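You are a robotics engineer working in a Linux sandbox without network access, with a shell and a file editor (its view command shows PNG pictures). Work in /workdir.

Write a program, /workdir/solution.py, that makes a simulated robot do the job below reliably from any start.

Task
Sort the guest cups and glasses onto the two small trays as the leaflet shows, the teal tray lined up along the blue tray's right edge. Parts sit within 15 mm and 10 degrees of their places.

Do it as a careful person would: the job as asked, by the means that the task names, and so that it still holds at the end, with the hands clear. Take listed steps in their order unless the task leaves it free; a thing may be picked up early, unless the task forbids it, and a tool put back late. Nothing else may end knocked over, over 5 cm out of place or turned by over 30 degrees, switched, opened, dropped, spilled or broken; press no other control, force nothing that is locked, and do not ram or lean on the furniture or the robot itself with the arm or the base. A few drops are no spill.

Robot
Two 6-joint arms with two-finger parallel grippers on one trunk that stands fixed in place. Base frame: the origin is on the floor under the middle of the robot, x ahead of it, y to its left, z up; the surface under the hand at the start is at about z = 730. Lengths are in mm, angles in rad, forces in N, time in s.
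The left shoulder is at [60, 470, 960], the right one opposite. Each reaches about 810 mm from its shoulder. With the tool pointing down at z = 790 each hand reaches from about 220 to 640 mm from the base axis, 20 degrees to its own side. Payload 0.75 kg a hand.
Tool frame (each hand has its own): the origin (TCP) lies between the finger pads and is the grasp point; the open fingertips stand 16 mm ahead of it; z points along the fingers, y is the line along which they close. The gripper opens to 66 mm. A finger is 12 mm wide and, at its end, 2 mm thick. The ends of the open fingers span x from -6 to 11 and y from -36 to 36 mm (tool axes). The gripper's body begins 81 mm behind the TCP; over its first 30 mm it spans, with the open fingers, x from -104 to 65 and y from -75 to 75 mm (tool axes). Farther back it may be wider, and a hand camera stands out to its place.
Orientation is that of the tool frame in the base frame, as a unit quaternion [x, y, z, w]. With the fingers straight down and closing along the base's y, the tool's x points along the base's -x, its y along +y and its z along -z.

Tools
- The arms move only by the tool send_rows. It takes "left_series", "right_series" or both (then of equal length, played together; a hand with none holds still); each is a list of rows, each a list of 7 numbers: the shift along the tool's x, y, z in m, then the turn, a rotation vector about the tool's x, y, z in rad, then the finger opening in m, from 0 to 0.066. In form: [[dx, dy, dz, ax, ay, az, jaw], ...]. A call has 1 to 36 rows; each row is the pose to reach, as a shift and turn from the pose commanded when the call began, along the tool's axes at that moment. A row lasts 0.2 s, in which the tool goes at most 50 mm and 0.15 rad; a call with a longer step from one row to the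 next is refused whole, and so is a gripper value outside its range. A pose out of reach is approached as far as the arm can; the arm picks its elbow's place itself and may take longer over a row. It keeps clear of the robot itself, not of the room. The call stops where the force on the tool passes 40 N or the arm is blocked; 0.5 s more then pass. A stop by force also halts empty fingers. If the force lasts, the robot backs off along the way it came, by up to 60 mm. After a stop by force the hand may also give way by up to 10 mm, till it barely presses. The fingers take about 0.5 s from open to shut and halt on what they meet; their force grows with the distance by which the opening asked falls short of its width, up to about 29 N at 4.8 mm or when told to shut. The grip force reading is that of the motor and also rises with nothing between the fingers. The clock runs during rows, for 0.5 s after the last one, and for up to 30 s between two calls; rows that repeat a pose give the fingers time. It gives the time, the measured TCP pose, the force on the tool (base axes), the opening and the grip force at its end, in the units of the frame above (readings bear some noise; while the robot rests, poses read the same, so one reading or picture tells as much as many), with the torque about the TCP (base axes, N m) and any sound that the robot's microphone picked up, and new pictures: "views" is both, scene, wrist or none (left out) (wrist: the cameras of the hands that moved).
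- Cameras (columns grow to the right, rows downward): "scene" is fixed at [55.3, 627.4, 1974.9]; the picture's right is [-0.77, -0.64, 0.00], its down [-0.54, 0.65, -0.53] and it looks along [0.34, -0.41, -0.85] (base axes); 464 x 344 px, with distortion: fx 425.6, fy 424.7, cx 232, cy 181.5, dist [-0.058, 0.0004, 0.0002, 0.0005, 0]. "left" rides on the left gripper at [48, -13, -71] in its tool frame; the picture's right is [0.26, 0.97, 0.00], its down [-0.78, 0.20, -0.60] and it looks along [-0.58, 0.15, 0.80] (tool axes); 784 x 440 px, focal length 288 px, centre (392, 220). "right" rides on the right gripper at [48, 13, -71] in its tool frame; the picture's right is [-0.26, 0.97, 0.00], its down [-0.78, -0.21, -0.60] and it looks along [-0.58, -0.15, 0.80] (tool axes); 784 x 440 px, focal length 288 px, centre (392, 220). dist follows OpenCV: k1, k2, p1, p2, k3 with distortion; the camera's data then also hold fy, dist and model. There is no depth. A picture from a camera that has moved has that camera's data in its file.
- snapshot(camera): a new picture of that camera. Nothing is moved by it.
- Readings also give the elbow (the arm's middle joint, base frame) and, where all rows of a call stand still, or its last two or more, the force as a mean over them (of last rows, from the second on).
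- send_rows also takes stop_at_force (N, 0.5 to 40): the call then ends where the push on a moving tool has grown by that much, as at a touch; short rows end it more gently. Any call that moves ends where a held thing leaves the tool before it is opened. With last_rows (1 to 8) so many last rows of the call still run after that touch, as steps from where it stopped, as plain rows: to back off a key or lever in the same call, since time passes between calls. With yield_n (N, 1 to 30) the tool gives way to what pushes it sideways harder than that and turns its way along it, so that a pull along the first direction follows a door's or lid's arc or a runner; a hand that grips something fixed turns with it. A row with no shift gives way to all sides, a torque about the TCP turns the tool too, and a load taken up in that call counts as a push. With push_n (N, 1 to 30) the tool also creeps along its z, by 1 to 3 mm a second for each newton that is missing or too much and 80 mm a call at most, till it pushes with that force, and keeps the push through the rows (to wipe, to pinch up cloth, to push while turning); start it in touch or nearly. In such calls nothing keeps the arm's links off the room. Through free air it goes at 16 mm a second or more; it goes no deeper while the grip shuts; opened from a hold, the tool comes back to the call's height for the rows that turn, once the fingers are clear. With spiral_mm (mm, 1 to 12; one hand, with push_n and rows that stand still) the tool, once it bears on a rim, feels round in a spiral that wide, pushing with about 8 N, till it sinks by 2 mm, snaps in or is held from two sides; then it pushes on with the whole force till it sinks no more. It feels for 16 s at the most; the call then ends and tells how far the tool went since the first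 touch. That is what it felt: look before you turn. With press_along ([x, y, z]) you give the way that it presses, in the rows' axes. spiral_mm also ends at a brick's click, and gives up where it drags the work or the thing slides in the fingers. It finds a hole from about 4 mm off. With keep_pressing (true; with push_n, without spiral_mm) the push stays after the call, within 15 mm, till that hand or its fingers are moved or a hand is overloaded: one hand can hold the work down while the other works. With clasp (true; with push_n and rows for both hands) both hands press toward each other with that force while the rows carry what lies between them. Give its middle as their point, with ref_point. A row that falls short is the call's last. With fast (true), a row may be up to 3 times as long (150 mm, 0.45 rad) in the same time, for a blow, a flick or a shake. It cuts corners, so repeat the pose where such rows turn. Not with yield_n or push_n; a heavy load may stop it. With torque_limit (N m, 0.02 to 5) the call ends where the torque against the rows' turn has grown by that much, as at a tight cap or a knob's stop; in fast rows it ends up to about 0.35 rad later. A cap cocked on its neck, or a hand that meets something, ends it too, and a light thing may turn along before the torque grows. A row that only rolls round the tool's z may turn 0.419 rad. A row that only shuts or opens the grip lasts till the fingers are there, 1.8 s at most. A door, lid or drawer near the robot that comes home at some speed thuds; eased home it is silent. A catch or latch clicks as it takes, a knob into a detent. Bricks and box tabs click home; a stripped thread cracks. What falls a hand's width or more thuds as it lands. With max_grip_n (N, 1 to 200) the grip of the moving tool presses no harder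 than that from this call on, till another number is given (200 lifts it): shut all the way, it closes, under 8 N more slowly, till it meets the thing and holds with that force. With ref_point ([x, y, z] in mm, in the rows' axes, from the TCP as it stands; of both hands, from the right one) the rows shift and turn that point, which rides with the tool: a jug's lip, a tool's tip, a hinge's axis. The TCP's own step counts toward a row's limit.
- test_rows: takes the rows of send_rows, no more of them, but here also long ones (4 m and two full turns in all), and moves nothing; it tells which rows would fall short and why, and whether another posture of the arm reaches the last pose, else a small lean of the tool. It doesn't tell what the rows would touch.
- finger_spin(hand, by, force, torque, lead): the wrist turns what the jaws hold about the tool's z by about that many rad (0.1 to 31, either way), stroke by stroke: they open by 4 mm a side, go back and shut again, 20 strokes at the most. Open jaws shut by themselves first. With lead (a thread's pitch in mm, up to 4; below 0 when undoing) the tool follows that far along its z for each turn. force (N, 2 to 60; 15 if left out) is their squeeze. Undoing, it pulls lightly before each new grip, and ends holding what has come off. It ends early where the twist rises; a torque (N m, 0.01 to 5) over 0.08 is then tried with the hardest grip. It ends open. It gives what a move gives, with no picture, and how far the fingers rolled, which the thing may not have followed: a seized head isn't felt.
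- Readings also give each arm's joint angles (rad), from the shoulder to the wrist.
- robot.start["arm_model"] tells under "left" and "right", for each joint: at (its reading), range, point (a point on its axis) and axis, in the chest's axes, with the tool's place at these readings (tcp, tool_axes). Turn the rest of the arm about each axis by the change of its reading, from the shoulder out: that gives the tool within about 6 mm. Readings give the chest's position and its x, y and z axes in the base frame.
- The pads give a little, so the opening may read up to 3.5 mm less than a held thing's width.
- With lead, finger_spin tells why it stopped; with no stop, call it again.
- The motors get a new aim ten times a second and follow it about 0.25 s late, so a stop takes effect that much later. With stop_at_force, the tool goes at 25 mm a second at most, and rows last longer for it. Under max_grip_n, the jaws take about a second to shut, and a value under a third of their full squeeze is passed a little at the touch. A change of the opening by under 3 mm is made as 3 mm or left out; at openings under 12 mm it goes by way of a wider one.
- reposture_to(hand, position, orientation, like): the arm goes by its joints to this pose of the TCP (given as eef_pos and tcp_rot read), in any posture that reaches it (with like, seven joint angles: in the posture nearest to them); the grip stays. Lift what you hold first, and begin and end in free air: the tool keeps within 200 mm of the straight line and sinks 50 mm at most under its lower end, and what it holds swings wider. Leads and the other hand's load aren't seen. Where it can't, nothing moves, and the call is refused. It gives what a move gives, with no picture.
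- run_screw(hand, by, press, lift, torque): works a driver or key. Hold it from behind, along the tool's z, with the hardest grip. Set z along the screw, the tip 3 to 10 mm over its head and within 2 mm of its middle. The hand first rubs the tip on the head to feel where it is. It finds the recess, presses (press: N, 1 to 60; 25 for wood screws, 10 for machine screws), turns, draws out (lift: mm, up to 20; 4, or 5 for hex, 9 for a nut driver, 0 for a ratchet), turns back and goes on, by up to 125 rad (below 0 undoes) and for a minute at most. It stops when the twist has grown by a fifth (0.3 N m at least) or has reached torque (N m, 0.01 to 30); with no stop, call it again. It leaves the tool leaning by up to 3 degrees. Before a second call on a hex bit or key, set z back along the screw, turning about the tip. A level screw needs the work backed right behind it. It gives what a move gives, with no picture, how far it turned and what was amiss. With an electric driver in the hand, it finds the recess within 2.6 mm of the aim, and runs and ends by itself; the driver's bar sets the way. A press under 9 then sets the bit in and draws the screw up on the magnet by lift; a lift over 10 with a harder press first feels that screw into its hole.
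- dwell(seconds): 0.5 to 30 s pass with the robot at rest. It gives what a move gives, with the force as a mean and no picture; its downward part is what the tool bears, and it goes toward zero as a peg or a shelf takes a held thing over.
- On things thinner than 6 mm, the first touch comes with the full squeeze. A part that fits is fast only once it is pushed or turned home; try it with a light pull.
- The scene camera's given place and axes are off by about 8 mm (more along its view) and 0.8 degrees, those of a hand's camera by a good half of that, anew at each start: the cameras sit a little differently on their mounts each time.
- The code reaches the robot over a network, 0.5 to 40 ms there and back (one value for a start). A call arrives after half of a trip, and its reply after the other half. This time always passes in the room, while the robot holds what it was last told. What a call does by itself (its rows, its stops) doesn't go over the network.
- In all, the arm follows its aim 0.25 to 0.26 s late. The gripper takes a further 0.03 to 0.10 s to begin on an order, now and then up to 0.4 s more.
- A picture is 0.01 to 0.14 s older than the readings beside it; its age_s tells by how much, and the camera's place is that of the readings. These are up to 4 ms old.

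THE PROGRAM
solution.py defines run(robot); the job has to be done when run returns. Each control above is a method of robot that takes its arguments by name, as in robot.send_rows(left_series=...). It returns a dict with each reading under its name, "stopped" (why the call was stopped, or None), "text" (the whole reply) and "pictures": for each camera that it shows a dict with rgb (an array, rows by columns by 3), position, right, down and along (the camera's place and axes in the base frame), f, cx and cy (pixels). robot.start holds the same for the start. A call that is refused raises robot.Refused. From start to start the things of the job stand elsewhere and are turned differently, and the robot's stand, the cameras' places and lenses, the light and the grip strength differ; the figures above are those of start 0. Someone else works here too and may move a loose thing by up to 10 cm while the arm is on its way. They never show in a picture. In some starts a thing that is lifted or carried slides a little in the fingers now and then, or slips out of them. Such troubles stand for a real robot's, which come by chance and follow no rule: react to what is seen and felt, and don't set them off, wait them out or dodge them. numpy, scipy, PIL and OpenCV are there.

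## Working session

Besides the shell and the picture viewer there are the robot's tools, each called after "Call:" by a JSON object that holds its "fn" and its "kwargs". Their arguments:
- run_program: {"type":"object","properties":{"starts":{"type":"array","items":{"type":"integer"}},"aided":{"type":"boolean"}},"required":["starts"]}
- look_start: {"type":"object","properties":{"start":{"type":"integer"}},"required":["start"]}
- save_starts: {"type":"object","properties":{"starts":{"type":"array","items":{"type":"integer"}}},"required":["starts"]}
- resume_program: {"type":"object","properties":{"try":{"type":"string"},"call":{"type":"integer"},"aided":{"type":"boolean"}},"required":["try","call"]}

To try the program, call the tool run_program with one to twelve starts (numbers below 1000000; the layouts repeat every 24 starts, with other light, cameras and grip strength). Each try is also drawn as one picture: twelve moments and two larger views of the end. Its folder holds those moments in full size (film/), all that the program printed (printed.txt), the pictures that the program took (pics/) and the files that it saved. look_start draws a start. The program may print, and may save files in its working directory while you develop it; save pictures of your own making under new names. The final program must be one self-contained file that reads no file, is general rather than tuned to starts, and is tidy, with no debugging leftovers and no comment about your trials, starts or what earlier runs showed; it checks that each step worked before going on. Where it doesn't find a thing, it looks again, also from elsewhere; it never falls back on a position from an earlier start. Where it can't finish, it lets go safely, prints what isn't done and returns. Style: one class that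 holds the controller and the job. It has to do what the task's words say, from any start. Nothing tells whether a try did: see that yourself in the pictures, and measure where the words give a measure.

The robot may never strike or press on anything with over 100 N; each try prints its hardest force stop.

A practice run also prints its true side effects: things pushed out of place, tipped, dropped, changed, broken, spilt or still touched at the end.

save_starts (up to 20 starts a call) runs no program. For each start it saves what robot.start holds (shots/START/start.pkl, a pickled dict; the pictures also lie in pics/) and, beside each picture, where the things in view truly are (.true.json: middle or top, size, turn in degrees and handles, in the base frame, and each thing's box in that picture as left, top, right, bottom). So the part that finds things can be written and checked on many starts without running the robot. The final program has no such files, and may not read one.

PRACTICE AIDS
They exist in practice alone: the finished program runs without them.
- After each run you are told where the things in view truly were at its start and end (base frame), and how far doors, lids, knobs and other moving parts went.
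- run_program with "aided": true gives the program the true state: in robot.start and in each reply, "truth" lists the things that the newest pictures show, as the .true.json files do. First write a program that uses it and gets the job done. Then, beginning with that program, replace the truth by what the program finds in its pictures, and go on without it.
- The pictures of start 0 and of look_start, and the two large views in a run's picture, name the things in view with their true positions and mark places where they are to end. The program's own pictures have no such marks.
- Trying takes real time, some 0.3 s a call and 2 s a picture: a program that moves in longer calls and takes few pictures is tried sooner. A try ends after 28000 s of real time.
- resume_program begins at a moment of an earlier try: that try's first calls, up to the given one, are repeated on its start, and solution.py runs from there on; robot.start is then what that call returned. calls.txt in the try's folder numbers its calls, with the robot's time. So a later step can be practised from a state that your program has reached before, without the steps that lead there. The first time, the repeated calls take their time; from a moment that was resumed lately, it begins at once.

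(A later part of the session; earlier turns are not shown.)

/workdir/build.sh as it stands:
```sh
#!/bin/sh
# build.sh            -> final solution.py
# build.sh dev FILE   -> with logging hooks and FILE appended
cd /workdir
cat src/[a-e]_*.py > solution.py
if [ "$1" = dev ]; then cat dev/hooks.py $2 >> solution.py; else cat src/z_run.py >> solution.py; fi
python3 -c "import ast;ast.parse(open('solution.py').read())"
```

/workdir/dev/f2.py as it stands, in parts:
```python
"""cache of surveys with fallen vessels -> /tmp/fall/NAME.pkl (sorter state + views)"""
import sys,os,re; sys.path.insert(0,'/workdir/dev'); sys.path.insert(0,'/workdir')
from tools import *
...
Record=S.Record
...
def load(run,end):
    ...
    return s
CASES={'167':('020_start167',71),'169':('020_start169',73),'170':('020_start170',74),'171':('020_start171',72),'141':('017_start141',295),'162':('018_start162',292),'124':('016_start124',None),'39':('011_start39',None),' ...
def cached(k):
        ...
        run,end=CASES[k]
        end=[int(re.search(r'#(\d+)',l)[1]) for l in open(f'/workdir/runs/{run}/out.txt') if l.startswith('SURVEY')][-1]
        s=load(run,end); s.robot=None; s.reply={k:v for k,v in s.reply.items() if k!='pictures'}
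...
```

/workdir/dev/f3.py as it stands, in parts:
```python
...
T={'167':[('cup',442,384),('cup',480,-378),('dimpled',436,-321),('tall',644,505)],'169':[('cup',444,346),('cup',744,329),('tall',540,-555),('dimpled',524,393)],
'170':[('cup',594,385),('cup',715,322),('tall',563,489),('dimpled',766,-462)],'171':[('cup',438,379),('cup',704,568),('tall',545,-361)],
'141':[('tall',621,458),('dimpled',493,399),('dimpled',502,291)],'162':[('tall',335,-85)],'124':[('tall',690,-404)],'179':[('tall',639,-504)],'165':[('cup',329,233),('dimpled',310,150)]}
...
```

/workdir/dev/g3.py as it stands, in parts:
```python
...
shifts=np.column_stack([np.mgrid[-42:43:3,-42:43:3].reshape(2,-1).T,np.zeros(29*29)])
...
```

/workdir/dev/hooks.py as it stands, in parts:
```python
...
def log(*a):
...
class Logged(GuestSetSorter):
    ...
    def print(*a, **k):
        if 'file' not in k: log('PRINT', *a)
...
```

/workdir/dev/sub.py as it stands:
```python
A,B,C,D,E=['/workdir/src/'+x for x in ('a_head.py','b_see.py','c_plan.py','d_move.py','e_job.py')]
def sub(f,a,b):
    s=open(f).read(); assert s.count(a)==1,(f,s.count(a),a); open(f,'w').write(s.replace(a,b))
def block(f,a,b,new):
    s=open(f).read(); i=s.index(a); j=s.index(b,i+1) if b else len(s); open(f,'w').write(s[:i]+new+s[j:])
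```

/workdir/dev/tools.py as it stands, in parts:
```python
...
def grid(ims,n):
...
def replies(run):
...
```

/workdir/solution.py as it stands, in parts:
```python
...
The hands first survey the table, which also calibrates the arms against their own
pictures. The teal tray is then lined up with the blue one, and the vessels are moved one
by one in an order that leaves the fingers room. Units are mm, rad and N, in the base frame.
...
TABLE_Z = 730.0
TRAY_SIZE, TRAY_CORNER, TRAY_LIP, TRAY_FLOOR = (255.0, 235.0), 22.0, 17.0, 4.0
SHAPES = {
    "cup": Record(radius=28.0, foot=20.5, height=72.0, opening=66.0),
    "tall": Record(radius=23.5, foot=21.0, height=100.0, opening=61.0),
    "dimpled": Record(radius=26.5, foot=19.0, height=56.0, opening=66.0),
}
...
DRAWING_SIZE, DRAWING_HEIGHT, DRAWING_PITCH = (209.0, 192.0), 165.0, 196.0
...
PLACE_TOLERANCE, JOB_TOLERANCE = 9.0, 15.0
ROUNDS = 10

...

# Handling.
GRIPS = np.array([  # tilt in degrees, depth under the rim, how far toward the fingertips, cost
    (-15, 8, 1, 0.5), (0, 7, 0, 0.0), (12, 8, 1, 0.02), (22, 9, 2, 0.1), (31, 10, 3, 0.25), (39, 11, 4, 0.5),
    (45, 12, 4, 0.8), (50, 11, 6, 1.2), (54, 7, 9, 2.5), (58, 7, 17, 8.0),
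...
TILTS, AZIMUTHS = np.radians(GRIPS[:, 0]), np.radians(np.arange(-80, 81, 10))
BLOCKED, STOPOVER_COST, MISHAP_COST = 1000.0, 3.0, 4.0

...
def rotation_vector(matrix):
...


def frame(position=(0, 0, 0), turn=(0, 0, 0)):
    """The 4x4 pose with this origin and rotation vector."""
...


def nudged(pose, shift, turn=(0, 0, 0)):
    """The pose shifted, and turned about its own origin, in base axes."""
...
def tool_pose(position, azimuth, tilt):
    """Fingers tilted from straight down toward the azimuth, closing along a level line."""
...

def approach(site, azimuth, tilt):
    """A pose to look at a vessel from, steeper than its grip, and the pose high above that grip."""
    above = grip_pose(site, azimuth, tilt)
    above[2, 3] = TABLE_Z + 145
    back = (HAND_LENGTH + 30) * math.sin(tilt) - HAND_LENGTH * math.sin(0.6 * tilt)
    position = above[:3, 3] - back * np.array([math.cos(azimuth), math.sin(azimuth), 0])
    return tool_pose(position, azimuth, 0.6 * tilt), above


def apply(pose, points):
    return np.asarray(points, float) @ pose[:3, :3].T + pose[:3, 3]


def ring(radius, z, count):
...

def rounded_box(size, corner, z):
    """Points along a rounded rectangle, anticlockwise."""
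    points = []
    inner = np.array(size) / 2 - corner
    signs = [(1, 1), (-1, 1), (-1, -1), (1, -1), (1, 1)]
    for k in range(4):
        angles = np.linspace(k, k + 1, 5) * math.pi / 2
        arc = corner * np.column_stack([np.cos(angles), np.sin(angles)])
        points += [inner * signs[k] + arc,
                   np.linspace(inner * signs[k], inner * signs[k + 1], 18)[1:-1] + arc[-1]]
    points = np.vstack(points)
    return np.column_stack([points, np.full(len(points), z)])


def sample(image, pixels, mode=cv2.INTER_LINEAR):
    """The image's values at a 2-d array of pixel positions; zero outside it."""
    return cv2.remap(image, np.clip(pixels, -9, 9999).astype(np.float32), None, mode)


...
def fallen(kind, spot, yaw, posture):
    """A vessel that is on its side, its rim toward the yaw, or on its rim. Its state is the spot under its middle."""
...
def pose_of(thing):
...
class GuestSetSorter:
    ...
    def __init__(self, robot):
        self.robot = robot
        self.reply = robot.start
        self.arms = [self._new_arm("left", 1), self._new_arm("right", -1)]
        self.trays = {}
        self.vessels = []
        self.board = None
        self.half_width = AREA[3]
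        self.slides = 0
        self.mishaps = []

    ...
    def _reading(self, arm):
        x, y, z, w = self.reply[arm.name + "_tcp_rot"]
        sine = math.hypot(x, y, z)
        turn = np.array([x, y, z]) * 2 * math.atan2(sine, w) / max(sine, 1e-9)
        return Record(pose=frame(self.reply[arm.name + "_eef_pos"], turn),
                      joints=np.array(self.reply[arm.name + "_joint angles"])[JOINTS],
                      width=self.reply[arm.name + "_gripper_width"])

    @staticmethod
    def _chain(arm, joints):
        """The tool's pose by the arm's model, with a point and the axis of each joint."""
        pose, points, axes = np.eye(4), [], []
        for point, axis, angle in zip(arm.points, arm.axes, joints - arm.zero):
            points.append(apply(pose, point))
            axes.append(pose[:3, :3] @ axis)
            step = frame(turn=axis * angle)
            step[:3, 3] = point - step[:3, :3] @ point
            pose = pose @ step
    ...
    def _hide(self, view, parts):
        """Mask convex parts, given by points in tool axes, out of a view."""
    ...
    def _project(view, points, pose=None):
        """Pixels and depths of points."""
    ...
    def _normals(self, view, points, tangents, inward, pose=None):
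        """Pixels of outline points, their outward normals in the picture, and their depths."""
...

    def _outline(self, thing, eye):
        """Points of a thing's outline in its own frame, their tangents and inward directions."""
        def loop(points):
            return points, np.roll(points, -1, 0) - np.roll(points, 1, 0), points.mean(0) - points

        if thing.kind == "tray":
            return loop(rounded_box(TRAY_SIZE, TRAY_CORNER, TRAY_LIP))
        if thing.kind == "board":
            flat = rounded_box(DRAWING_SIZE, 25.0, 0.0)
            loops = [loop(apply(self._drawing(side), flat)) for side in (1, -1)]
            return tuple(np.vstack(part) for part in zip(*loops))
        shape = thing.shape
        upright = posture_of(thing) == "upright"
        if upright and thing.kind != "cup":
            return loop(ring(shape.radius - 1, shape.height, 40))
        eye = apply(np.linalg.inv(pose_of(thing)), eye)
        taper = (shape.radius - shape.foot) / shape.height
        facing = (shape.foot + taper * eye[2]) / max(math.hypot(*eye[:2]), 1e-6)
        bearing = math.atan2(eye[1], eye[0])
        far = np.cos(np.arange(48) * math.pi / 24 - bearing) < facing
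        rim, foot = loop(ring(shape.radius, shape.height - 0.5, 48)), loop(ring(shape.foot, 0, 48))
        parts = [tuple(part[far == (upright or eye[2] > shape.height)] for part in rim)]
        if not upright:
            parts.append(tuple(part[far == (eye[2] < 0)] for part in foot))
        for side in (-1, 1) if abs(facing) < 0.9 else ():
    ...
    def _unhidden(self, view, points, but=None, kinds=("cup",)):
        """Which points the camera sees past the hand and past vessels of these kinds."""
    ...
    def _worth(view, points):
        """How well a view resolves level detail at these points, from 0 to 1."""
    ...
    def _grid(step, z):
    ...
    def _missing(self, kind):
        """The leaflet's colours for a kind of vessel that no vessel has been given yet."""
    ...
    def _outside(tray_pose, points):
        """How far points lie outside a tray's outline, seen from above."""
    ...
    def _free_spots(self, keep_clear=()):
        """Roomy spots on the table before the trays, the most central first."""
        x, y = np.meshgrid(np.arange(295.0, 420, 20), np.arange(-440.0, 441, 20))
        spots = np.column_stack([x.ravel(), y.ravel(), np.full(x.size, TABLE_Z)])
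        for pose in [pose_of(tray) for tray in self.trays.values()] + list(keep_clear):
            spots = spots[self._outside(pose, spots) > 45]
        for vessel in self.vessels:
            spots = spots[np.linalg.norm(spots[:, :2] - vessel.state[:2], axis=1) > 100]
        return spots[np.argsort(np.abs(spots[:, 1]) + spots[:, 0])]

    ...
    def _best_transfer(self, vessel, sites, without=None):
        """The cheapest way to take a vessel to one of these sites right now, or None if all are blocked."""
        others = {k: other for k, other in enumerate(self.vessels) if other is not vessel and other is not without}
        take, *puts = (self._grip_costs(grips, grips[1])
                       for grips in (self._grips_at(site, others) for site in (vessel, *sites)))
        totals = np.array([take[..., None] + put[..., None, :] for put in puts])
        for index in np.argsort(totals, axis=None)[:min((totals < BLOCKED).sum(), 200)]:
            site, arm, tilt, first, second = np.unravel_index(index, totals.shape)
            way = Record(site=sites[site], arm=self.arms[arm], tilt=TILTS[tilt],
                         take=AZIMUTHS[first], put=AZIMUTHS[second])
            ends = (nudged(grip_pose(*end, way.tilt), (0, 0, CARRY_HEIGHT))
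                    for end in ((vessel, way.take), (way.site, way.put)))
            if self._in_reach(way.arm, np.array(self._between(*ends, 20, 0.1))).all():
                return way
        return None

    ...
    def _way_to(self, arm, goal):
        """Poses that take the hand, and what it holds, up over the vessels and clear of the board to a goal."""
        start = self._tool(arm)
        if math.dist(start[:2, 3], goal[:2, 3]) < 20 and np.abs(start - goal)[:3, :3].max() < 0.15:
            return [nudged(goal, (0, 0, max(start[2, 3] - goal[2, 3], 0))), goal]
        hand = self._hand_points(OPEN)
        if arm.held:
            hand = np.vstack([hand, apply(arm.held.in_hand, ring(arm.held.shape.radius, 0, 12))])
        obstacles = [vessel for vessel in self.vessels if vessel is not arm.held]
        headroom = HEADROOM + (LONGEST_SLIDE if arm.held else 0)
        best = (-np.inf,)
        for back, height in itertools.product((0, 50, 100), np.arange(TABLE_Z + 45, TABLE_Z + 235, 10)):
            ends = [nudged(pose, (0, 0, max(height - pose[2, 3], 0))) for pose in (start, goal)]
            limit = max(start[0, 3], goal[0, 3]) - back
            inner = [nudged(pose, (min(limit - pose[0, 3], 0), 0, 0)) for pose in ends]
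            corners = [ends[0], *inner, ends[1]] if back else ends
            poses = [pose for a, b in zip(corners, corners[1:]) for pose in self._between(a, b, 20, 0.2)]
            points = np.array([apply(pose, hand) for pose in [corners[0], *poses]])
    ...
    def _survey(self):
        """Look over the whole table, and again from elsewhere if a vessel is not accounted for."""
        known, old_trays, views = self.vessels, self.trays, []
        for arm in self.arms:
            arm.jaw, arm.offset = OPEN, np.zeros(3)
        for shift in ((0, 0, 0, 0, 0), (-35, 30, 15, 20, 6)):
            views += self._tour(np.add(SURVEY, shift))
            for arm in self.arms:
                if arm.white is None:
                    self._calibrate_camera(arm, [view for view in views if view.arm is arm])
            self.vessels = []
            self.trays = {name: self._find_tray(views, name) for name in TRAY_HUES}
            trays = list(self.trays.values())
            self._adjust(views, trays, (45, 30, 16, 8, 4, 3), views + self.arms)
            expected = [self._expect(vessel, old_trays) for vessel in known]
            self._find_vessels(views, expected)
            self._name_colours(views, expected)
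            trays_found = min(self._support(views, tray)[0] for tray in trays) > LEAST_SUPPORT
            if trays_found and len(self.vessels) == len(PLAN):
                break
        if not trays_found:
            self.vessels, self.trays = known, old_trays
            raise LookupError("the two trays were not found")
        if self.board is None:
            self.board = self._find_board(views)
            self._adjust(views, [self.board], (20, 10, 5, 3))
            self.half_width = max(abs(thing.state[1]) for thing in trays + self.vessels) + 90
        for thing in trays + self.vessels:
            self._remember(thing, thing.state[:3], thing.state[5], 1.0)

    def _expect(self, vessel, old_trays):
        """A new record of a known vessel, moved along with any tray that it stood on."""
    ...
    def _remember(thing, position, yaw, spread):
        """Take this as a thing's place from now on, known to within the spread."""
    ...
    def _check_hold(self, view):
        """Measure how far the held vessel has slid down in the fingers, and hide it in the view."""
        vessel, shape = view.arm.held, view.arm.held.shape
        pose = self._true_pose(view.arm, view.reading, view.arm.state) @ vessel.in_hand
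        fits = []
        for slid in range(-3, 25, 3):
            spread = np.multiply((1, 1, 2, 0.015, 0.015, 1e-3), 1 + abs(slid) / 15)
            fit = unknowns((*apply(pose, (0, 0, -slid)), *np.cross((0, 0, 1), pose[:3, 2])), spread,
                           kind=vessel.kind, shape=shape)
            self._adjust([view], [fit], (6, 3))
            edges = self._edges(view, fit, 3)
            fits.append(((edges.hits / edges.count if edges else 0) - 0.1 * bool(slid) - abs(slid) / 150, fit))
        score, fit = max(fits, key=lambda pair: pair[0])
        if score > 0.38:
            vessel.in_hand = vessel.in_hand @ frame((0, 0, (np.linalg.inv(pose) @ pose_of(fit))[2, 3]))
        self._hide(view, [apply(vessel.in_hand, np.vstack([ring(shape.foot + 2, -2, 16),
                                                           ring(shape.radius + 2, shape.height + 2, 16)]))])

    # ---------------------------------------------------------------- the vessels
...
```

View /workdir/v/a.png

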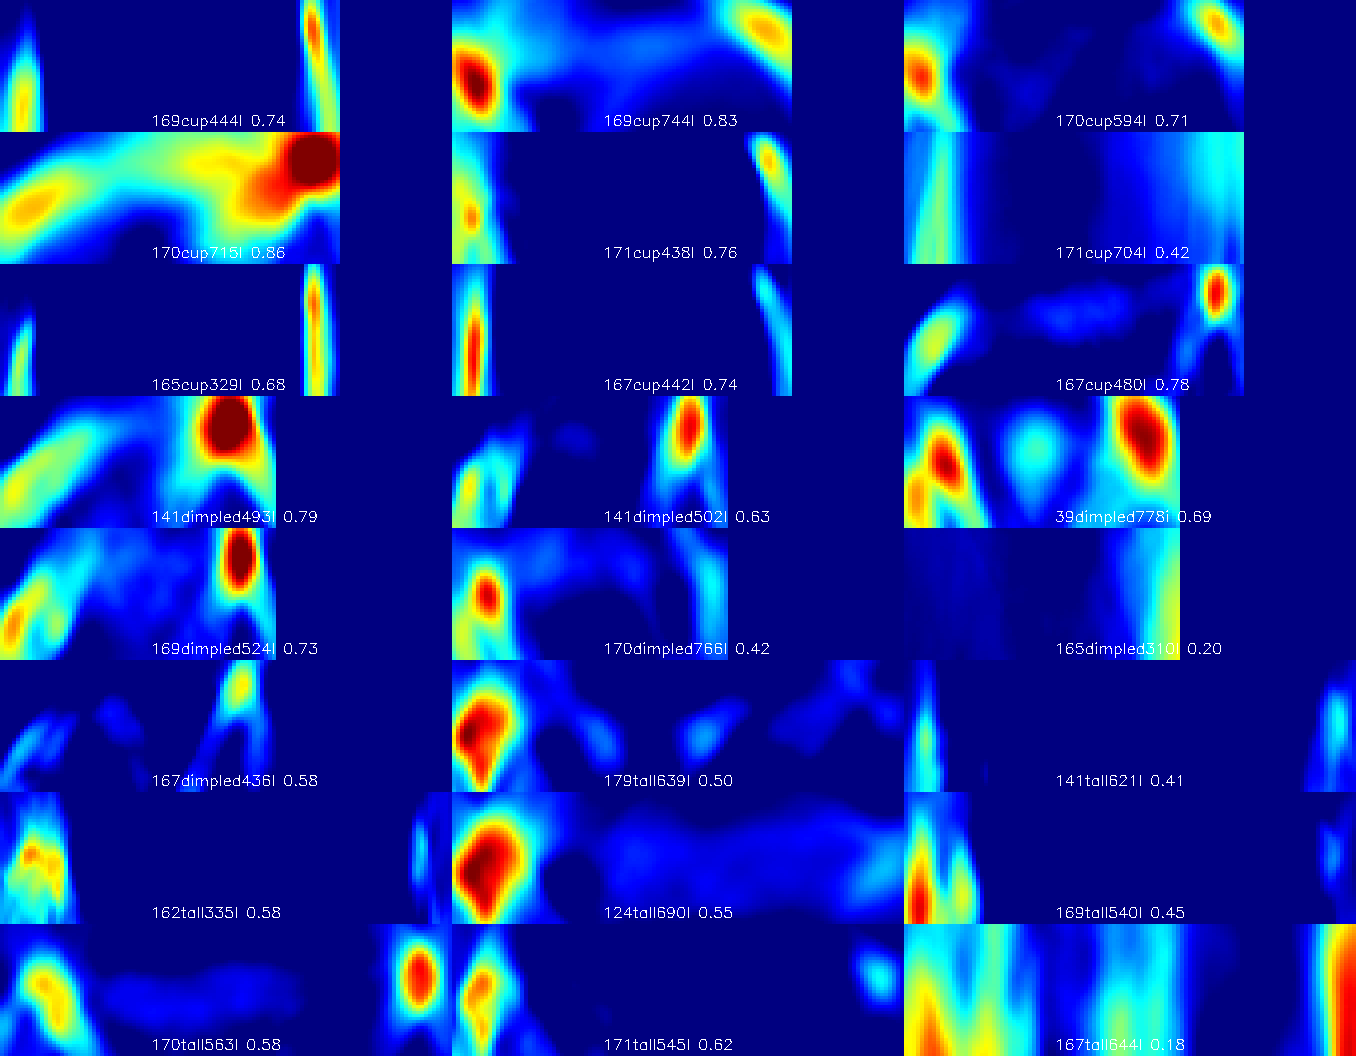

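```bash
cd /workdir && export OMP_NUM_THREADS=1 && cp dev/src_ctx6a/* src/ && cat > /tmp/t.py <<'EOF'
import sys; sys.path.insert(0,'/workdir/dev')
from sub import *
sub(A,'''def apply(pose, points):
    return np.asarray(points, float) @ pose[:3, :3].T + pose[:3, 3]
''','''def resting_pose(shape, spot, yaw, quarters):
    """A vessel's pose on the table with its middle over a spot, tipped toward the yaw by quarter turns."""
    lying = quarters % 2
    tipped = quarters * (math.atan2(shape.height, shape.radius - shape.foot) if lying else math.pi / 2)
    middle = (*spot[:2], TABLE_Z + (shape.radius + shape.foot if lying else shape.height) / 2)
    return frame(middle, (0, 0, yaw)) @ frame(turn=(0, tipped, 0)) @ frame((0, 0, -shape.height / 2))


def apply(pose, points):
    return np.asarray(points, float) @ pose[:3, :3].T + pose[:3, 3]
''')
sub(A,'''def sample(image''','''def loop(points):
    """A closed outline: its points, their tangents and their inward directions."""
    return np.array([points, np.roll(points, -1, 0) - np.roll(points, 1, 0), points.mean(0) - points])


def silhouette(shape, eye):
    """The outlines that bound a vessel for an eye in its own frame: at its rim, its sides and, last, its foot."""
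    taper = (shape.radius - shape.foot) / shape.height
    facing = (shape.foot + taper * eye[2]) / max(math.hypot(*eye[:2]), 1e-6)
    bearing = math.atan2(eye[1], eye[0])
    far = np.cos(np.arange(48) * math.pi / 24 - bearing) < facing
    parts = [loop(ring(shape.radius, shape.height - 0.5, 48))[:, far == (eye[2] > shape.height)]]
    for side in (-1, 1) if abs(facing) < 0.9 else ():
        angle = bearing + side * math.acos(facing)
        radial = np.array([math.cos(angle), math.sin(angle), 0])
        heights = np.linspace(0.2, 0.92, 8)[:, None] * shape.height
        points = radial * (shape.foot + taper * heights) + heights * (0, 0, 1)
        parts.append(np.broadcast_arrays(points, radial * taper + (0, 0, 1), -radial))
    return [*parts, loop(ring(shape.foot, 0, 48))[:, far == (eye[2] < 0)]]


def sample(image''')
block(B,'''    def _outline(self, thing, eye):''','''    @staticmethod
    def _drawing''','''    def _outline(self, thing, eye):
        """Points of a thing's outline in its own frame, their tangents and inward directions."""
        if thing.kind == "tray":
            return loop(rounded_box(TRAY_SIZE, TRAY_CORNER, TRAY_LIP))
        if thing.kind == "board":
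            flat = rounded_box(DRAWING_SIZE, 25.0, 0.0)
            return np.hstack([loop(apply(self._drawing(side), flat)) for side in (1, -1)])
        if thing.kind == "cup":
            return np.hstack(silhouette(thing.shape, apply(np.linalg.inv(pose_of(thing)), eye))[:-1])
        return loop(ring(thing.shape.radius - 1, thing.shape.height, 40))

''')
EOF
python3 /tmp/t.py && ./build.sh && cd dev && cat > g5.py <<'EOF'
from f3 import *
from solution import *
def grain(v,sig):
    L=cv2.GaussianBlur(np.log(v.rgb+20),(0,0),0.8)
    gy,gx=np.gradient(L,axis=(0,1))
    t=cv2.GaussianBlur(np.dstack([(gx*gx-gy*gy).sum(2),(2*gx*gy).sum(2),(gx*gx+gy*gy).sum(2)]),(0,0),sig)
    return t[...,:2]*(v.open/(t[...,2]+2*np.median(t[...,2])))[...,None]
def match(s,views,shape,pose,shifts,extra):
    tot=np.zeros(len(shifts));wt=.3
    for v in views:
        loc,tan,inw=np.hstack(silhouette(shape,apply(np.linalg.inv(pose),v.pose[:3,3]))+extra); P=apply(pose,loc); seen=s._unhidden(v,P,None,tuple(SHAPES))
        if seen.sum()<8: continue
        _,n,_=s._normals(v,P[seen],tan[seen]@pose[:3,:3].T,inw[seen]@pose[:3,:3].T)
        dbl=np.column_stack([n[:,0]**2-n[:,1]**2,2*n[:,0]*n[:,1]])
        g=sample(v.grain,s._project(v,P[seen]+shifts[:,None])[0])
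        w=s._worth(v,P.mean(0))
        tot+=w*np.einsum('ijk,jk->i',g,dbl)/len(P); wt+=w*seen.mean()
    return tot/wt
fine=np.column_stack([np.mgrid[-7:8:1,-7:8:1].reshape(2,-1).T,np.zeros(225)])
K={'179':(641,-507,304),'141':(629,452,94),'162':(346,-84,300),'124':(696,-406,352),'169':(544,-557,234),'170':(563,492,184),'171':(548,-366,346)}
if __name__=='__main__':
  opts={'f21':(21,[]),'f20':(20,[]),'f19':(19,[]),'f20+z7':(20,[loop(ring(19,7,24))]),'f20+z9':(20,[loop(ring(19,9,24))]),'f20+z11':(20,[loop(ring(19,11,24))]),'f21+z8':(21,[loop(ring(19,8,24))]),'f20+z8+rim':(20,[loop(ring(19,8,24)),loop(ring(23,100,24))])}
  print(list(opts))
  for k,(x,y,yaw) in K.items():
    s=cached(k); P=np.array([x,y,755.]); vs=[v for v in s.views if s._unhidden(v,P+ring(25,0,8)).mean()>.5]
    for v in vs: v.grain=grain(v,1.0)
    o=[]
    for name,(foot,extra) in opts.items():
        sh=Record(radius=23.5,foot=foot,height=100.)
        r=[max(match(s,vs,sh,resting_pose(sh,P,np.radians(yaw+d+flip),1),fine,extra).max() for d in (-4,-2,0,2,4)) for flip in (0,180)]
        o.append('%.2f %+.2f'%(r[0],r[0]-r[1]))
    print(k,len(vs),' | '.join(o)); del s
EOF
python3 g5.py; python3 - <<'EOF'
import pickle,numpy as np
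s=pickle.load(open('/workdir/shots/0/start.pkl','rb')); print(np.round(s['arm_model']['left']['range'],2).tolist())
import cv2
from tools import grid
cv2.imwrite('/workdir/v/a.png',grid([cv2.imread(f'/workdir/shots/{k}/pics/000_scene.png')[60:344,230:464] for k in range(24)],8))
EOF
```

```text
['f21', 'f20', 'f19', 'f20+z7', 'f20+z9', 'f20+z11', 'f21+z8', 'f20+z8+rim']
179 10 0.50 +0.12 | 0.52 +0.14 | 0.52 +0.15 | 0.47 +0.19 | 0.44 +0.15 | 0.43 +0.15 | 0.43 +0.15 | 0.37 +0.05
141 10 0.43 +0.02 | 0.44 +0.05 | 0.45 +0.06 | 0.30 +0.02 | 0.30 +0.02 | 0.31 +0.03 | 0.28 -0.01 | 0.29 +0.02
162 7 0.57 +0.13 | 0.59 +0.13 | 0.57 +0.12 | 0.57 +0.27 | 0.56 +0.29 | 0.50 +0.25 | 0.54 +0.26 | 0.50 +0.20
124 12 0.55 +0.08 | 0.56 +0.09 | 0.56 +0.08 | 0.54 +0.18 | 0.51 +0.15 | 0.50 +0.14 | 0.51 +0.15 | 0.44 +0.04
169 7 0.45 +0.03 | 0.46 +0.05 | 0.48 +0.07 | 0.43 +0.15 | 0.42 +0.14 | 0.40 +0.13 | 0.42 +0.14 | 0.36 +0.07
170 11 0.58 +0.13 | 0.58 +0.14 | 0.56 +0.13 | 0.55 +0.12 | 0.55 +0.15 | 0.53 +0.16 | 0.54 +0.13 | 0.56 +0.16
171 11 0.62 +0.10 | 0.63 +0.12 | 0.62 +0.13 | 0.51 +0.17 | 0.50 +0.16 | 0.49 +0.15 | 0.49 +0.14 | 0.44 +0.07
[[-3.05, 3.05], [-1.82, 1.22], [0.0, 0.0], [0.03, 3.11], [-3.05, 3.05], [-1.83, 2.2], [-3.05, 3.05]]
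```

View /workdir/v/a.png

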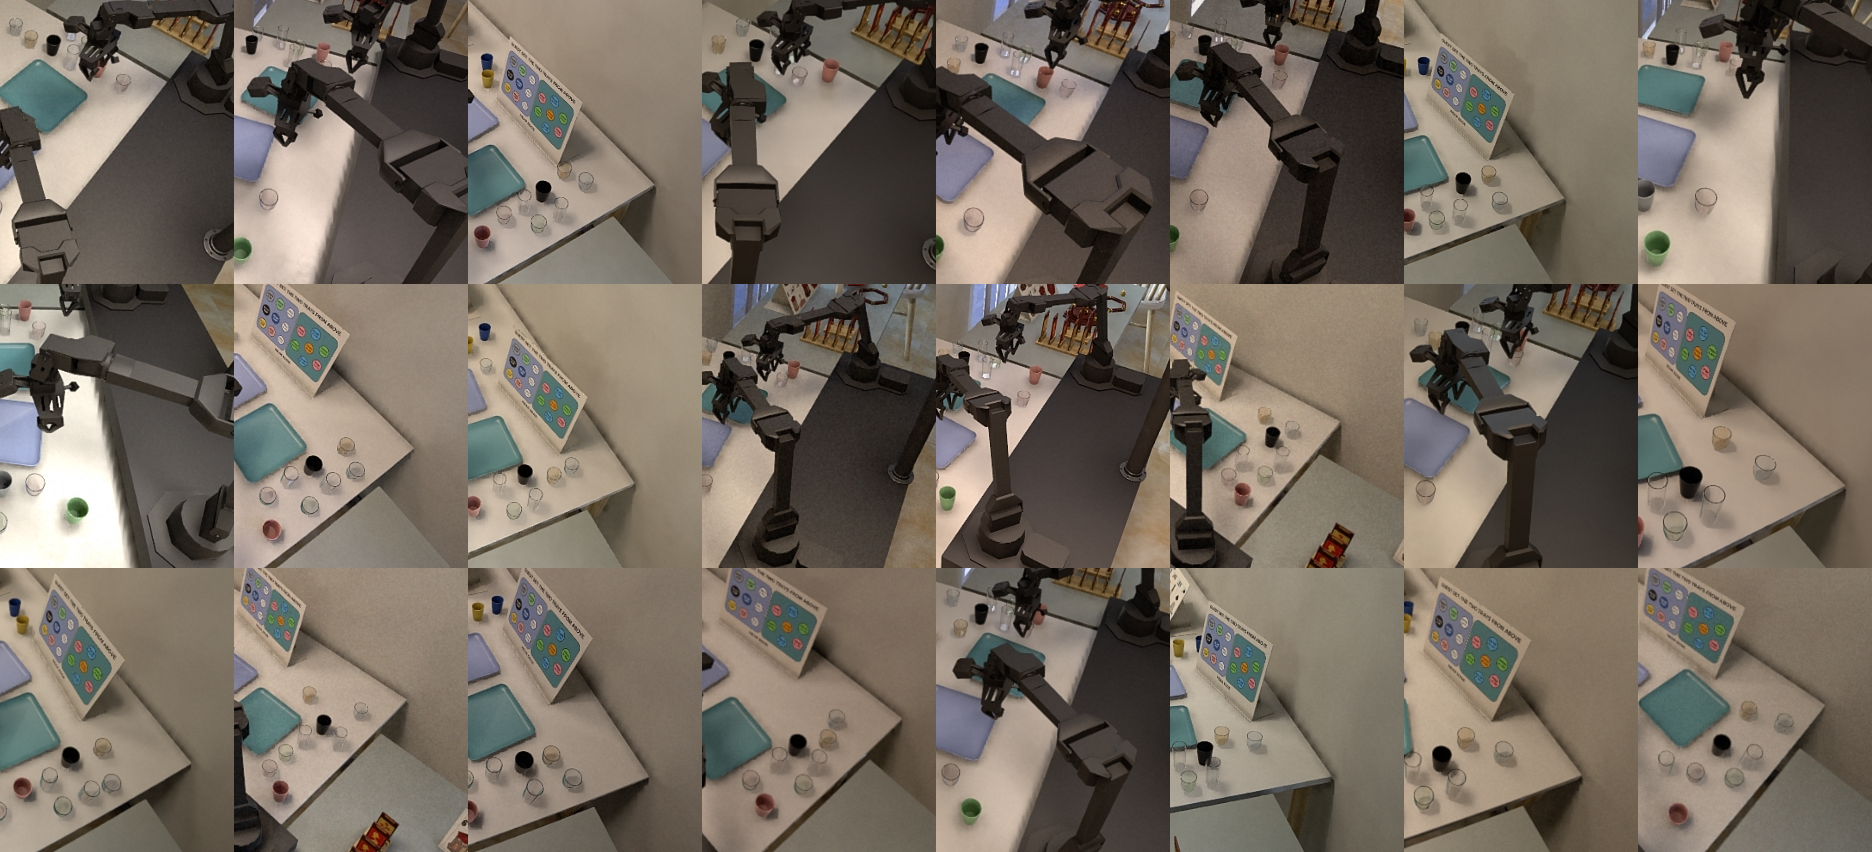

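```bash
cd /workdir && export OMP_NUM_THREADS=1 && cat > /tmp/t.py <<'EOF'
import sys; sys.path.insert(0,'/workdir/dev')
from sub import *
block(A,'SHAPES = {','NAMES =','''SHAPES = {  # with the fingers' opening round the rim, and how far under the rim a fallen one is gripped
    "cup": Record(radius=28.0, foot=20.5, height=72.0, opening=66.0, waist=22.0),
    "tall": Record(radius=23.5, foot=19.5, height=100.0, opening=61.0, waist=40.0),
    "dimpled": Record(radius=26.5, foot=19.0, height=56.0, opening=66.0, waist=15.0),
}
''')
sub(A,'ROUNDS = 10','ROUNDS = 14')
sub(A,'''
# Handling.
''','''LEAST_MATCH = 0.36  # of a fallen vessel's outline with the directions of the edges seen

# Handling.
''')
sub(A,'''BLOCKED, STOPOVER_COST''','''SLANTS = np.radians([35, 45, 55, 70, 80, 90, 105, 120, 135])  # of the fingers to a fallen vessel's axis
BLOCKED, STOPOVER_COST''')
sub(A,'''        self.vessels = []
        self.board = None
''','''        self.vessels = []
        self.fallen = []
        self.board = None
        self.clutter = None
''')
sub(A,'''def approach(site''','''def waist_grips(shape):
    """The tool's poses round a vessel's body, in its frame, at all slants to either side."""
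    point = (0, 0, shape.height - shape.waist)
    return np.array([tool_pose(point, 0, slant) @ frame((0, 0, -9)) for slant in np.r_[SLANTS, -SLANTS]])


def approach(site''')
open(B,'a').write('''
    # ---------------------------------------------------------------- finding fallen vessels

    @staticmethod
    def _add_grain(view):
        """Give a view the direction of its edges whatever their contrast, as vectors at twice the angle."""
        down, right = np.gradient(cv2.GaussianBlur(np.log(view.rgb + 20), (0, 0), 0.8), axis=(0, 1))
        terms = np.stack([right ** 2 - down ** 2, 2 * right * down, right ** 2 + down ** 2], axis=-1).sum(2)
        terms = cv2.GaussianBlur(terms, (0, 0), 1.0)
        view.grain = terms[..., :2] * (view.open / (terms[..., 2] + 2 * np.median(terms[..., 2])))[..., None]

    def _clutter_map(self, views):
        """For each spot of the table, how much the views show there besides trays and standing vessels."""
        grid = self._grid(6.0, TABLE_Z + 23)
        total, weight = 0.0, 0.3
        for view in views:
            ground = grid + (grid - view.pose[:3, 3]) * 23 / (view.pose[2, 3] - grid[..., 2:])
            seen = self._unhidden(view, ground.reshape(-1, 3), kinds=SHAPES).reshape(grid.shape[:2])
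            edges = cv2.blur(np.clip(2 * np.linalg.norm(view.grain, axis=2) - 0.6, 0, 1), (7, 7))
            worth = seen * self._worth(view, grid)
            total, weight = total + worth * sample(edges, self._project(view, grid)[0]), weight + worth
        for tray in self.trays.values():
            total *= self._outside(pose_of(tray), grid) > 8
        return grid, total / weight

    def _match(self, views, shape, pose, reach, step):
        """How well a vessel's silhouette runs along the edges seen, at best, and the shifted pose that gives that."""
        steps = np.arange(-reach, reach + 1, step)
        shifts = np.stack(np.meshgrid(steps, steps, 0), axis=-1).reshape(-1, 3)
        total, weight = np.zeros(len(shifts)), 0.3
        for view in views:
            local, tangents, inward = np.hstack(silhouette(shape, apply(np.linalg.inv(pose), view.pose[:3, 3])))
            points = apply(pose, local)
            seen = self._unhidden(view, points, kinds=SHAPES)
            if seen.sum() >= 8:
                right, down = self._normals(view, points, tangents @ pose[:3, :3].T, inward @ pose[:3, :3].T)[1].T
                wanted = np.column_stack([right ** 2 - down ** 2, 2 * right * down])[seen]
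                grain = sample(view.grain, self._project(view, points[seen] + shifts[:, None])[0])
                worth = self._worth(view, points.mean(0))
                total += worth * np.tensordot(grain, wanted) / len(points)
                weight += worth * seen.mean()
        return total.max() / weight, nudged(pose, shifts[total.argmax()])

    def _fit_fallen(self, views, kind, spot):
        """The vessel of this kind near a spot, standing, lying or inverted, that matches the views best."""
        shape, fits = SHAPES[kind], []
        postures = [(0, 0), (0, 2), *((yaw, 1) for yaw in np.radians(np.arange(0, 360, 10)))]
        rough = [self._match(views, shape, resting_pose(shape, spot, *posture), 54, 3) for posture in postures]
        for _, pose in sorted(rough, key=lambda fit: -fit[0])[:5]:
            middle = apply(pose, (0, 0, shape.height / 2))
            fits += [self._match(views, shape, frame(middle, (0, 0, turn)) @ frame(-middle) @ pose, 4, 1)
                     for turn in np.radians([-4, -2, 0, 2, 4])]
        rating, pose = max(fits, key=lambda fit: fit[0])
        posts = [Record(state=apply(pose, (0, 0, share * shape.height)),
                        shape=Record(radius=shape.radius + 3, height=shape.radius)) for share in (0.15, 0.5, 0.85)]
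        return Record(kind=kind, colour="fallen", shape=shape, rating=rating, posts=posts,
                      state=np.r_[pose[:3, 3], rotation_vector(pose)])

    def _find_fallen(self, views):
        """Look for the missing vessels wherever something shows that was not there at first."""
        wanted, candidates = {kind: len(self._missing(kind)) for kind in SHAPES}, []
        self.fallen = []
        if self.clutter is not None and not any(wanted.values()):
            return
        for view in views:
            self._add_grain(view)
        spots, clutter = self._clutter_map(views)
        if self.clutter is None:
            self.clutter = cv2.dilate(clutter, np.ones((3, 3), np.uint8))
        news = cv2.GaussianBlur(np.maximum(clutter - self.clutter, 0), (0, 0), 2)
        for _ in range(sum(wanted.values()) + 3):
            peak = np.unravel_index(news.argmax(), news.shape)
            if news[peak] > 0.03:
                candidates += [self._fit_fallen(views, kind, spots[peak]) for kind in SHAPES if wanted[kind]]
            news[np.linalg.norm(spots - spots[peak], axis=2) < 55] = 0
        for vessel in sorted(candidates, key=lambda vessel: -vessel.rating):
            clear = all(math.dist(vessel.posts[1].state[:2], other.state[:2]) > 35 for other in self._obstacles())
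            if wanted[vessel.kind] and clear and vessel.rating > LEAST_MATCH:
                wanted[vessel.kind] -= 1
                self.fallen.append(vessel)
        self.fallen = [vessel for vessel in self.fallen if pose_of(vessel)[2, 2] < 0.5]
''')
sub(C,'''    @staticmethod
    def _room_to(vessel, points):''','''    def _obstacles(self, *but):
        """Upright cylinders that cover the vessels, but for these: each standing one, and posts along a fallen one."""
        return [post for vessel in self.vessels + self.fallen if not any(vessel is other for other in but)
                for post in getattr(vessel, "posts", [vessel])]

    @staticmethod
    def _room_to(vessel, points):''')
sub(C,'''        for vessel in self.vessels:
            spots = spots[''','''        for vessel in self._obstacles():
            spots = spots[''')
sub(C,'''        others = {k: other for k, other in enumerate(self.vessels) if other is not vessel and other is not without}
''','''        others = dict(enumerate(self._obstacles(vessel, without)))
''')
sub(D,'''            hand = np.vstack([hand, apply(arm.held.in_hand, ring(arm.held.shape.radius, 0, 12))])
        obstacles = [vessel for vessel in self.vessels if vessel is not arm.held]
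''','''            hand = np.vstack([hand, apply(arm.held.in_hand, hull(arm.held.shape))])
        obstacles = self._obstacles(arm.held)
''')
sub(A,'''def rounded_box(''','''def hull(shape):
    """Points round a vessel's foot and rim that enclose it."""
    return np.vstack([ring(shape.foot + 2, -2, 16), ring(shape.radius + 2, shape.height + 2, 16)])


def rounded_box(''')
sub(E,'''        self._hide(view, [apply(vessel.in_hand, np.vstack([ring(shape.foot + 2, -2, 16),
                                                           ring(shape.radius + 2, shape.height + 2, 16)]))])
''','''        self._hide(view, [apply(vessel.in_hand, hull(shape))])
''')
sub(E,'''        for thing in trays + self.vessels:
            self._remember(thing, thing.state[:3], thing.state[5], 1.0)
''','''        for thing in trays + self.vessels:
            self._remember(thing, thing.state[:3], thing.state[5], 1.0)
        self._find_fallen(views)
''')
EOF
python3 /tmp/t.py && ./build.sh && cd dev && cat > g6.py <<'EOF'
from f3 import *
from solution import *
T['39']=[('dimpled',787,-160)]
class Off2(Off):
    def _fit_fallen(s,views,kind,spot):
        v=super()._fit_fallen(views,kind,spot); P=pose_of(v); s.tried.append('%s@%d,%d>%d,%d z%.0f %.2f'%(kind[0],*spot[:2],*v.posts[1].state[:2],P[2,2],v.rating)); return v
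    def _clutter_map(s,views):
        r=super()._clutter_map(views); s.last=r[1]; return r
ims=[]
for k in sys.argv[1:]:
    run,end=CASES[k]; end=[int(re.search(r'#(\d+)',l)[1]) for l in open(f'/workdir/runs/{run}/out.txt') if l.startswith('SURVEY')][-1]
    L=replies(run); s=Off2(Record(start=L[0])); s.views=[]; s.tried=[]; s.feed=[L[3:12]]; t0=time.time(); s._survey(); t1=time.time()
    s.views=[]; s.feed=[L[end-17:end-8],L[end-8:end+1]]; del L; s._survey()
    print(k,'%.0f %.0f s'%(t1-t0,time.time()-t1),T[k],'\n   found',[(v.kind,*v.posts[1].state[:2].round().tolist(),round(np.degrees(math.atan2(*pose_of(v)[1::-1,2]))%360),round(pose_of(v)[2,2]),round(v.rating,2)) for v in s.fallen]); print('   ',' | '.join(s.tried))
    ims.append(cv2.resize(np.clip(cv2.GaussianBlur(np.maximum(s.last-s.clutter,0),(0,0),2)[::-1,::-1]*900,0,255).astype(np.uint8),None,fx=2,fy=2))
    s.robot=None; s.reply={k:v for k,v in s.reply.items() if k!='pictures'}; s.views=None; s.feed=None
    pickle.dump(s.__dict__,open(f'/tmp/fall/s{k}.pkl','wb')); del s
cv2.imwrite('/workdir/v/a.png',grid(ims,4))
EOF
python3 g6.py 179 141 162 124 39 169 170 171 167
```

```text
Still running in the background as job /tmp/bash_jobs.1000/093a74f3b21e (pid 7525).
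```

```bash
cd /workdir; J=/tmp/bash_jobs.1000/093a74f3b21e; cat $J/rc 2>/dev/null; cat $J/stdout $J/stderr | cut -c1-600; ps aux | grep -c "g6.py"; free -m | head -2; ls -la /tmp/fall | grep " s"
```

```text
0
179 9 39 s [('tall', 639, -504)] 
   found [('tall', 641.0, -507.0, 304, 0, np.float64(0.52))]
    t@422,-82>462,-62 z0 0.42 | t@542,-244>572,-203 z0 0.43 | t@428,-148>476,-188 z0 0.38 | t@614,-454>641,-507 z0 0.52
141 9 56 s [('tall', 621, 458), ('dimpled', 493, 399), ('dimpled', 502, 291)] 
   found [('dimpled', 500.0, 394.0, 202, 0, np.float64(0.79)), ('tall', 630.0, 453.0, 94, 0, np.float64(0.46)), ('dimpled', 425.0, -192.0, 10, 0, np.float64(0.42))]
    t@524,410>519,402 z0 0.41 | d@524,410>500,394 z0 0.79 | t@200,-514>219,-465 z0 0.22 | d@200,-514>220,-555 z0 0.25 | t@374,-118>419,-164 z0 0.43 | d@374,-118>432,-102 z1 0.43 | t@644,446>630,453 z0 0.46 | d@644,446>628,434 z0 0.24 | t@374,-58>421,-57 z-1 0.19 | d@374,-58>421,-96 z0 0.41 | t@374,-178>419,-164 z0 0.43 | d@374,-178>425,-192 z0 0.42
162 10 37 s [('tall', 335, -85)] 
   found [('tall', 345.0, -84.0, 300, 0, np.float64(0.59))]
    t@332,-58>345,-84 z0 0.59 | t@368,-100>345,-84 z0 0.59 | t@200,-478>145,-502 z0 0.46 | t@200,-538>213,-591 z0 0.22
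124 10 39 s [('tall', 690, -404)] 
   found [('tall', 696.0, -406.0, 352, 0, np.float64(0.53))]
    t@200,-466>226,-415 z0 0.19 | t@722,-394>696,-406 z0 0.53 | t@554,-190>583,-132 z0 0.43 | t@476,-184>534,-126 z0 0.29
39 9 35 s [('dimpled', 787, -160)] 
   found [('dimpled', 789.0, -160.0, 358, -1, np.float64(0.73))]
    d@200,-514>227,-554 z0 0.28 | d@200,548>177,546 z0 0.22 | d@200,476>163,500 z0 0.36 | d@782,-184>789,-160 z-1 0.73
169 9 86 s [('cup', 444, 346), ('cup', 744, 329), ('tall', 540, -555), ('dimpled', 524, 393)] 
   found [('cup', 747.0, 331.0, 22, 0, np.float64(0.83)), ('cup', 446.0, 347.0, 130, 0, np.float64(0.75)), ('dimpled', 526.0, 396.0, 170, 0, np.float64(0.73)), ('tall', 545.0, -557.0, 230, 0, np.float64(0.49))]
    c@422,332>446,347 z0 0.75 | t@422,332>457,341 z0 0.42 | d@422,332>379,289 z-1 0.57 | c@698,326>746,331 z0 0.83 | t@698,326>744,328 z0 0.51 | d@698,326>755,333 z0 0.62 | c@548,-580>555,-546 z0 0.26 | t@548,-580>545,-557 z0 0.49 | d@548,-580>560,-538 z0 0.26 | c@554,398>520,411 z0 0.47 | t@554,398>531,421 z0 0.55 | d@554,398>526,396 z0 0.73 | c@446,386>446,347 z0 0.75 | t@446,386>457,340 z0 0.42 | d@446,386>442,356 z0 0.39 | c@758,362>746,331 z0 0.83 | t@758,362>744,328 z0 0.51 | d@758,362>756,333 z0 0.63 | c@476,320>446,347 z0 0.75 | t@476,320>457,341 z0 0.42 | d@476,320>451,340 z0 0.37
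170 11 94 s [('cup', 594, 385), ('cup', 715, 322), ('tall', 563, 489), ('dimpled', 766, -462)] 
   found [('cup', 716.0, 325.0, 202, 0, np.float64(0.87)), ('cup', 597.0, 387.0, 44, 0, np.float64(0.71)), ('tall', 564.0, 493.0, 184, 0, np.float64(0.58)), ('dimpled', 771.0, -464.0, 296, 0, np.float64(0.42))]
    c@680,308>716,325 z0 0.87 | t@680,308>706,320 z0 0.46 | d@680,308>724,328 z0 0.70 | c@764,-442>775,-472 z0 0.28 | t@764,-442>788,-483 z0 0.26 | d@764,-442>771,-464 z0 0.42 | c@716,350>716,325 z0 0.87 | t@716,350>706,320 z0 0.46 | d@716,350>724,328 z0 0.70 | c@530,512>551,489 z0 0.33 | t@530,512>564,493 z0 0.58 | d@530,512>543,490 z0 0.36 | c@560,374>597,386 z0 0.71 | t@560,374>606,390 z0 0.36 | d@560,374>518,426 z1 0.71 | c@602,494>577,488 z0 0.33 | t@602,494>564,493 z0 0.58 | d@602,494>585,491 z0 0.30 | c@638,392>597,386 z0 0.71 | t@638,392>693,338 z0 0.43 | d@638,392>604,394 z0 0.41
171 9 58 s [('cup', 438, 379), ('cup', 704, 568), ('tall', 545, -361)] 
   found [('cup', 442.0, 377.0, 56, 0, np.float64(0.76)), ('tall', 548.0, -366.0, 348, 0, np.float64(0.61)), ('cup', 732.0, 548.0, 12, 0, np.float64(0.38))]
    c@428,338>442,377 z0 0.76 | t@428,338>440,372 z0 0.48 | c@446,410>442,377 z0 0.76 | t@446,410>441,372 z0 0.47 | c@518,-352>533,-364 z0 0.35 | t@518,-352>548,-366 z0 0.61 | c@572,-388>626,-360 z1 0.48 | t@572,-388>548,-365 z0 0.61 | c@698,506>732,548 z0 0.38 | t@698,506>678,548 z0 0.46 | c@296,-484>354,-444 z1 0.25 | t@296,-484>353,-440 z1 0.27
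167 9 82 s [('cup', 442, 384), ('cup', 480, -378), ('dimpled', 436, -321), ('tall', 644, 505)] 
   found [('cup', 482.0, -379.0, 156, 0, np.float64(0.78)), ('cup', 446.0, 383.0, 358, 0, np.float64(0.74)), ('dimpled', 439.0, -320.0, 92, 0, np.float64(0.57))]
    c@452,350>498,324 z1 0.79 | t@452,350>462,391 z0 0.43 | d@452,350>438,386 z0 0.39 | c@446,-352>482,-379 z0 0.78 | t@446,-352>476,-364 z0 0.42 | d@446,-352>439,-320 z0 0.57 | c@512,-370>482,-379 z0 0.78 | t@512,-370>476,-364 z0 0.42 | d@512,-370>489,-382 z0 0.56 | c@470,-406>482,-379 z0 0.78 | t@470,-406>493,-385 z0 0.39 | d@470,-406>475,-377 z0 0.47 | c@410,392>446,383 z0 0.74 | t@410,392>435,386 z0 0.36 | d@410,392>456,386 z0 0.38 | c@620,488>654,509 z0 0.27 | t@620,488>647,506 z-1 0.28 | d@620,488>647,505 z0 0.27 | c@482,410>446,383 z0 0.74 | t@482,410>462,391 z0 0.43 | d@482,410>533,416
1
               total        used        free      shared  buff/cache   available
Mem:            3984         339        3456          13         434        3645
-rw-r--r-- 1 agent agent    367664 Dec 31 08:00 s124.pkl
-rw-r--r-- 1 agent agent    367741 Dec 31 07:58 s141.pkl
-rw-r--r-- 1 agent agent    367655 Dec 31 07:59 s162.pkl
-rw-r--r-- 1 agent agent    367114 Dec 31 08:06 s167.pkl
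-rw-r--r-- 1 agent agent    367580 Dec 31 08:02 s169.pkl
-rw-r--r-- 1 agent agent    367583 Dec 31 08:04 s170.pkl
-rw-r--r-- 1 agent agent    367385 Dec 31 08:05 s171.pkl
-rw-r--r-- 1 agent agent    367656 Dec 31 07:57 s179.pkl
-rw-r--r-- 1 agent agent    367658 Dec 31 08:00 s39.pkl
```

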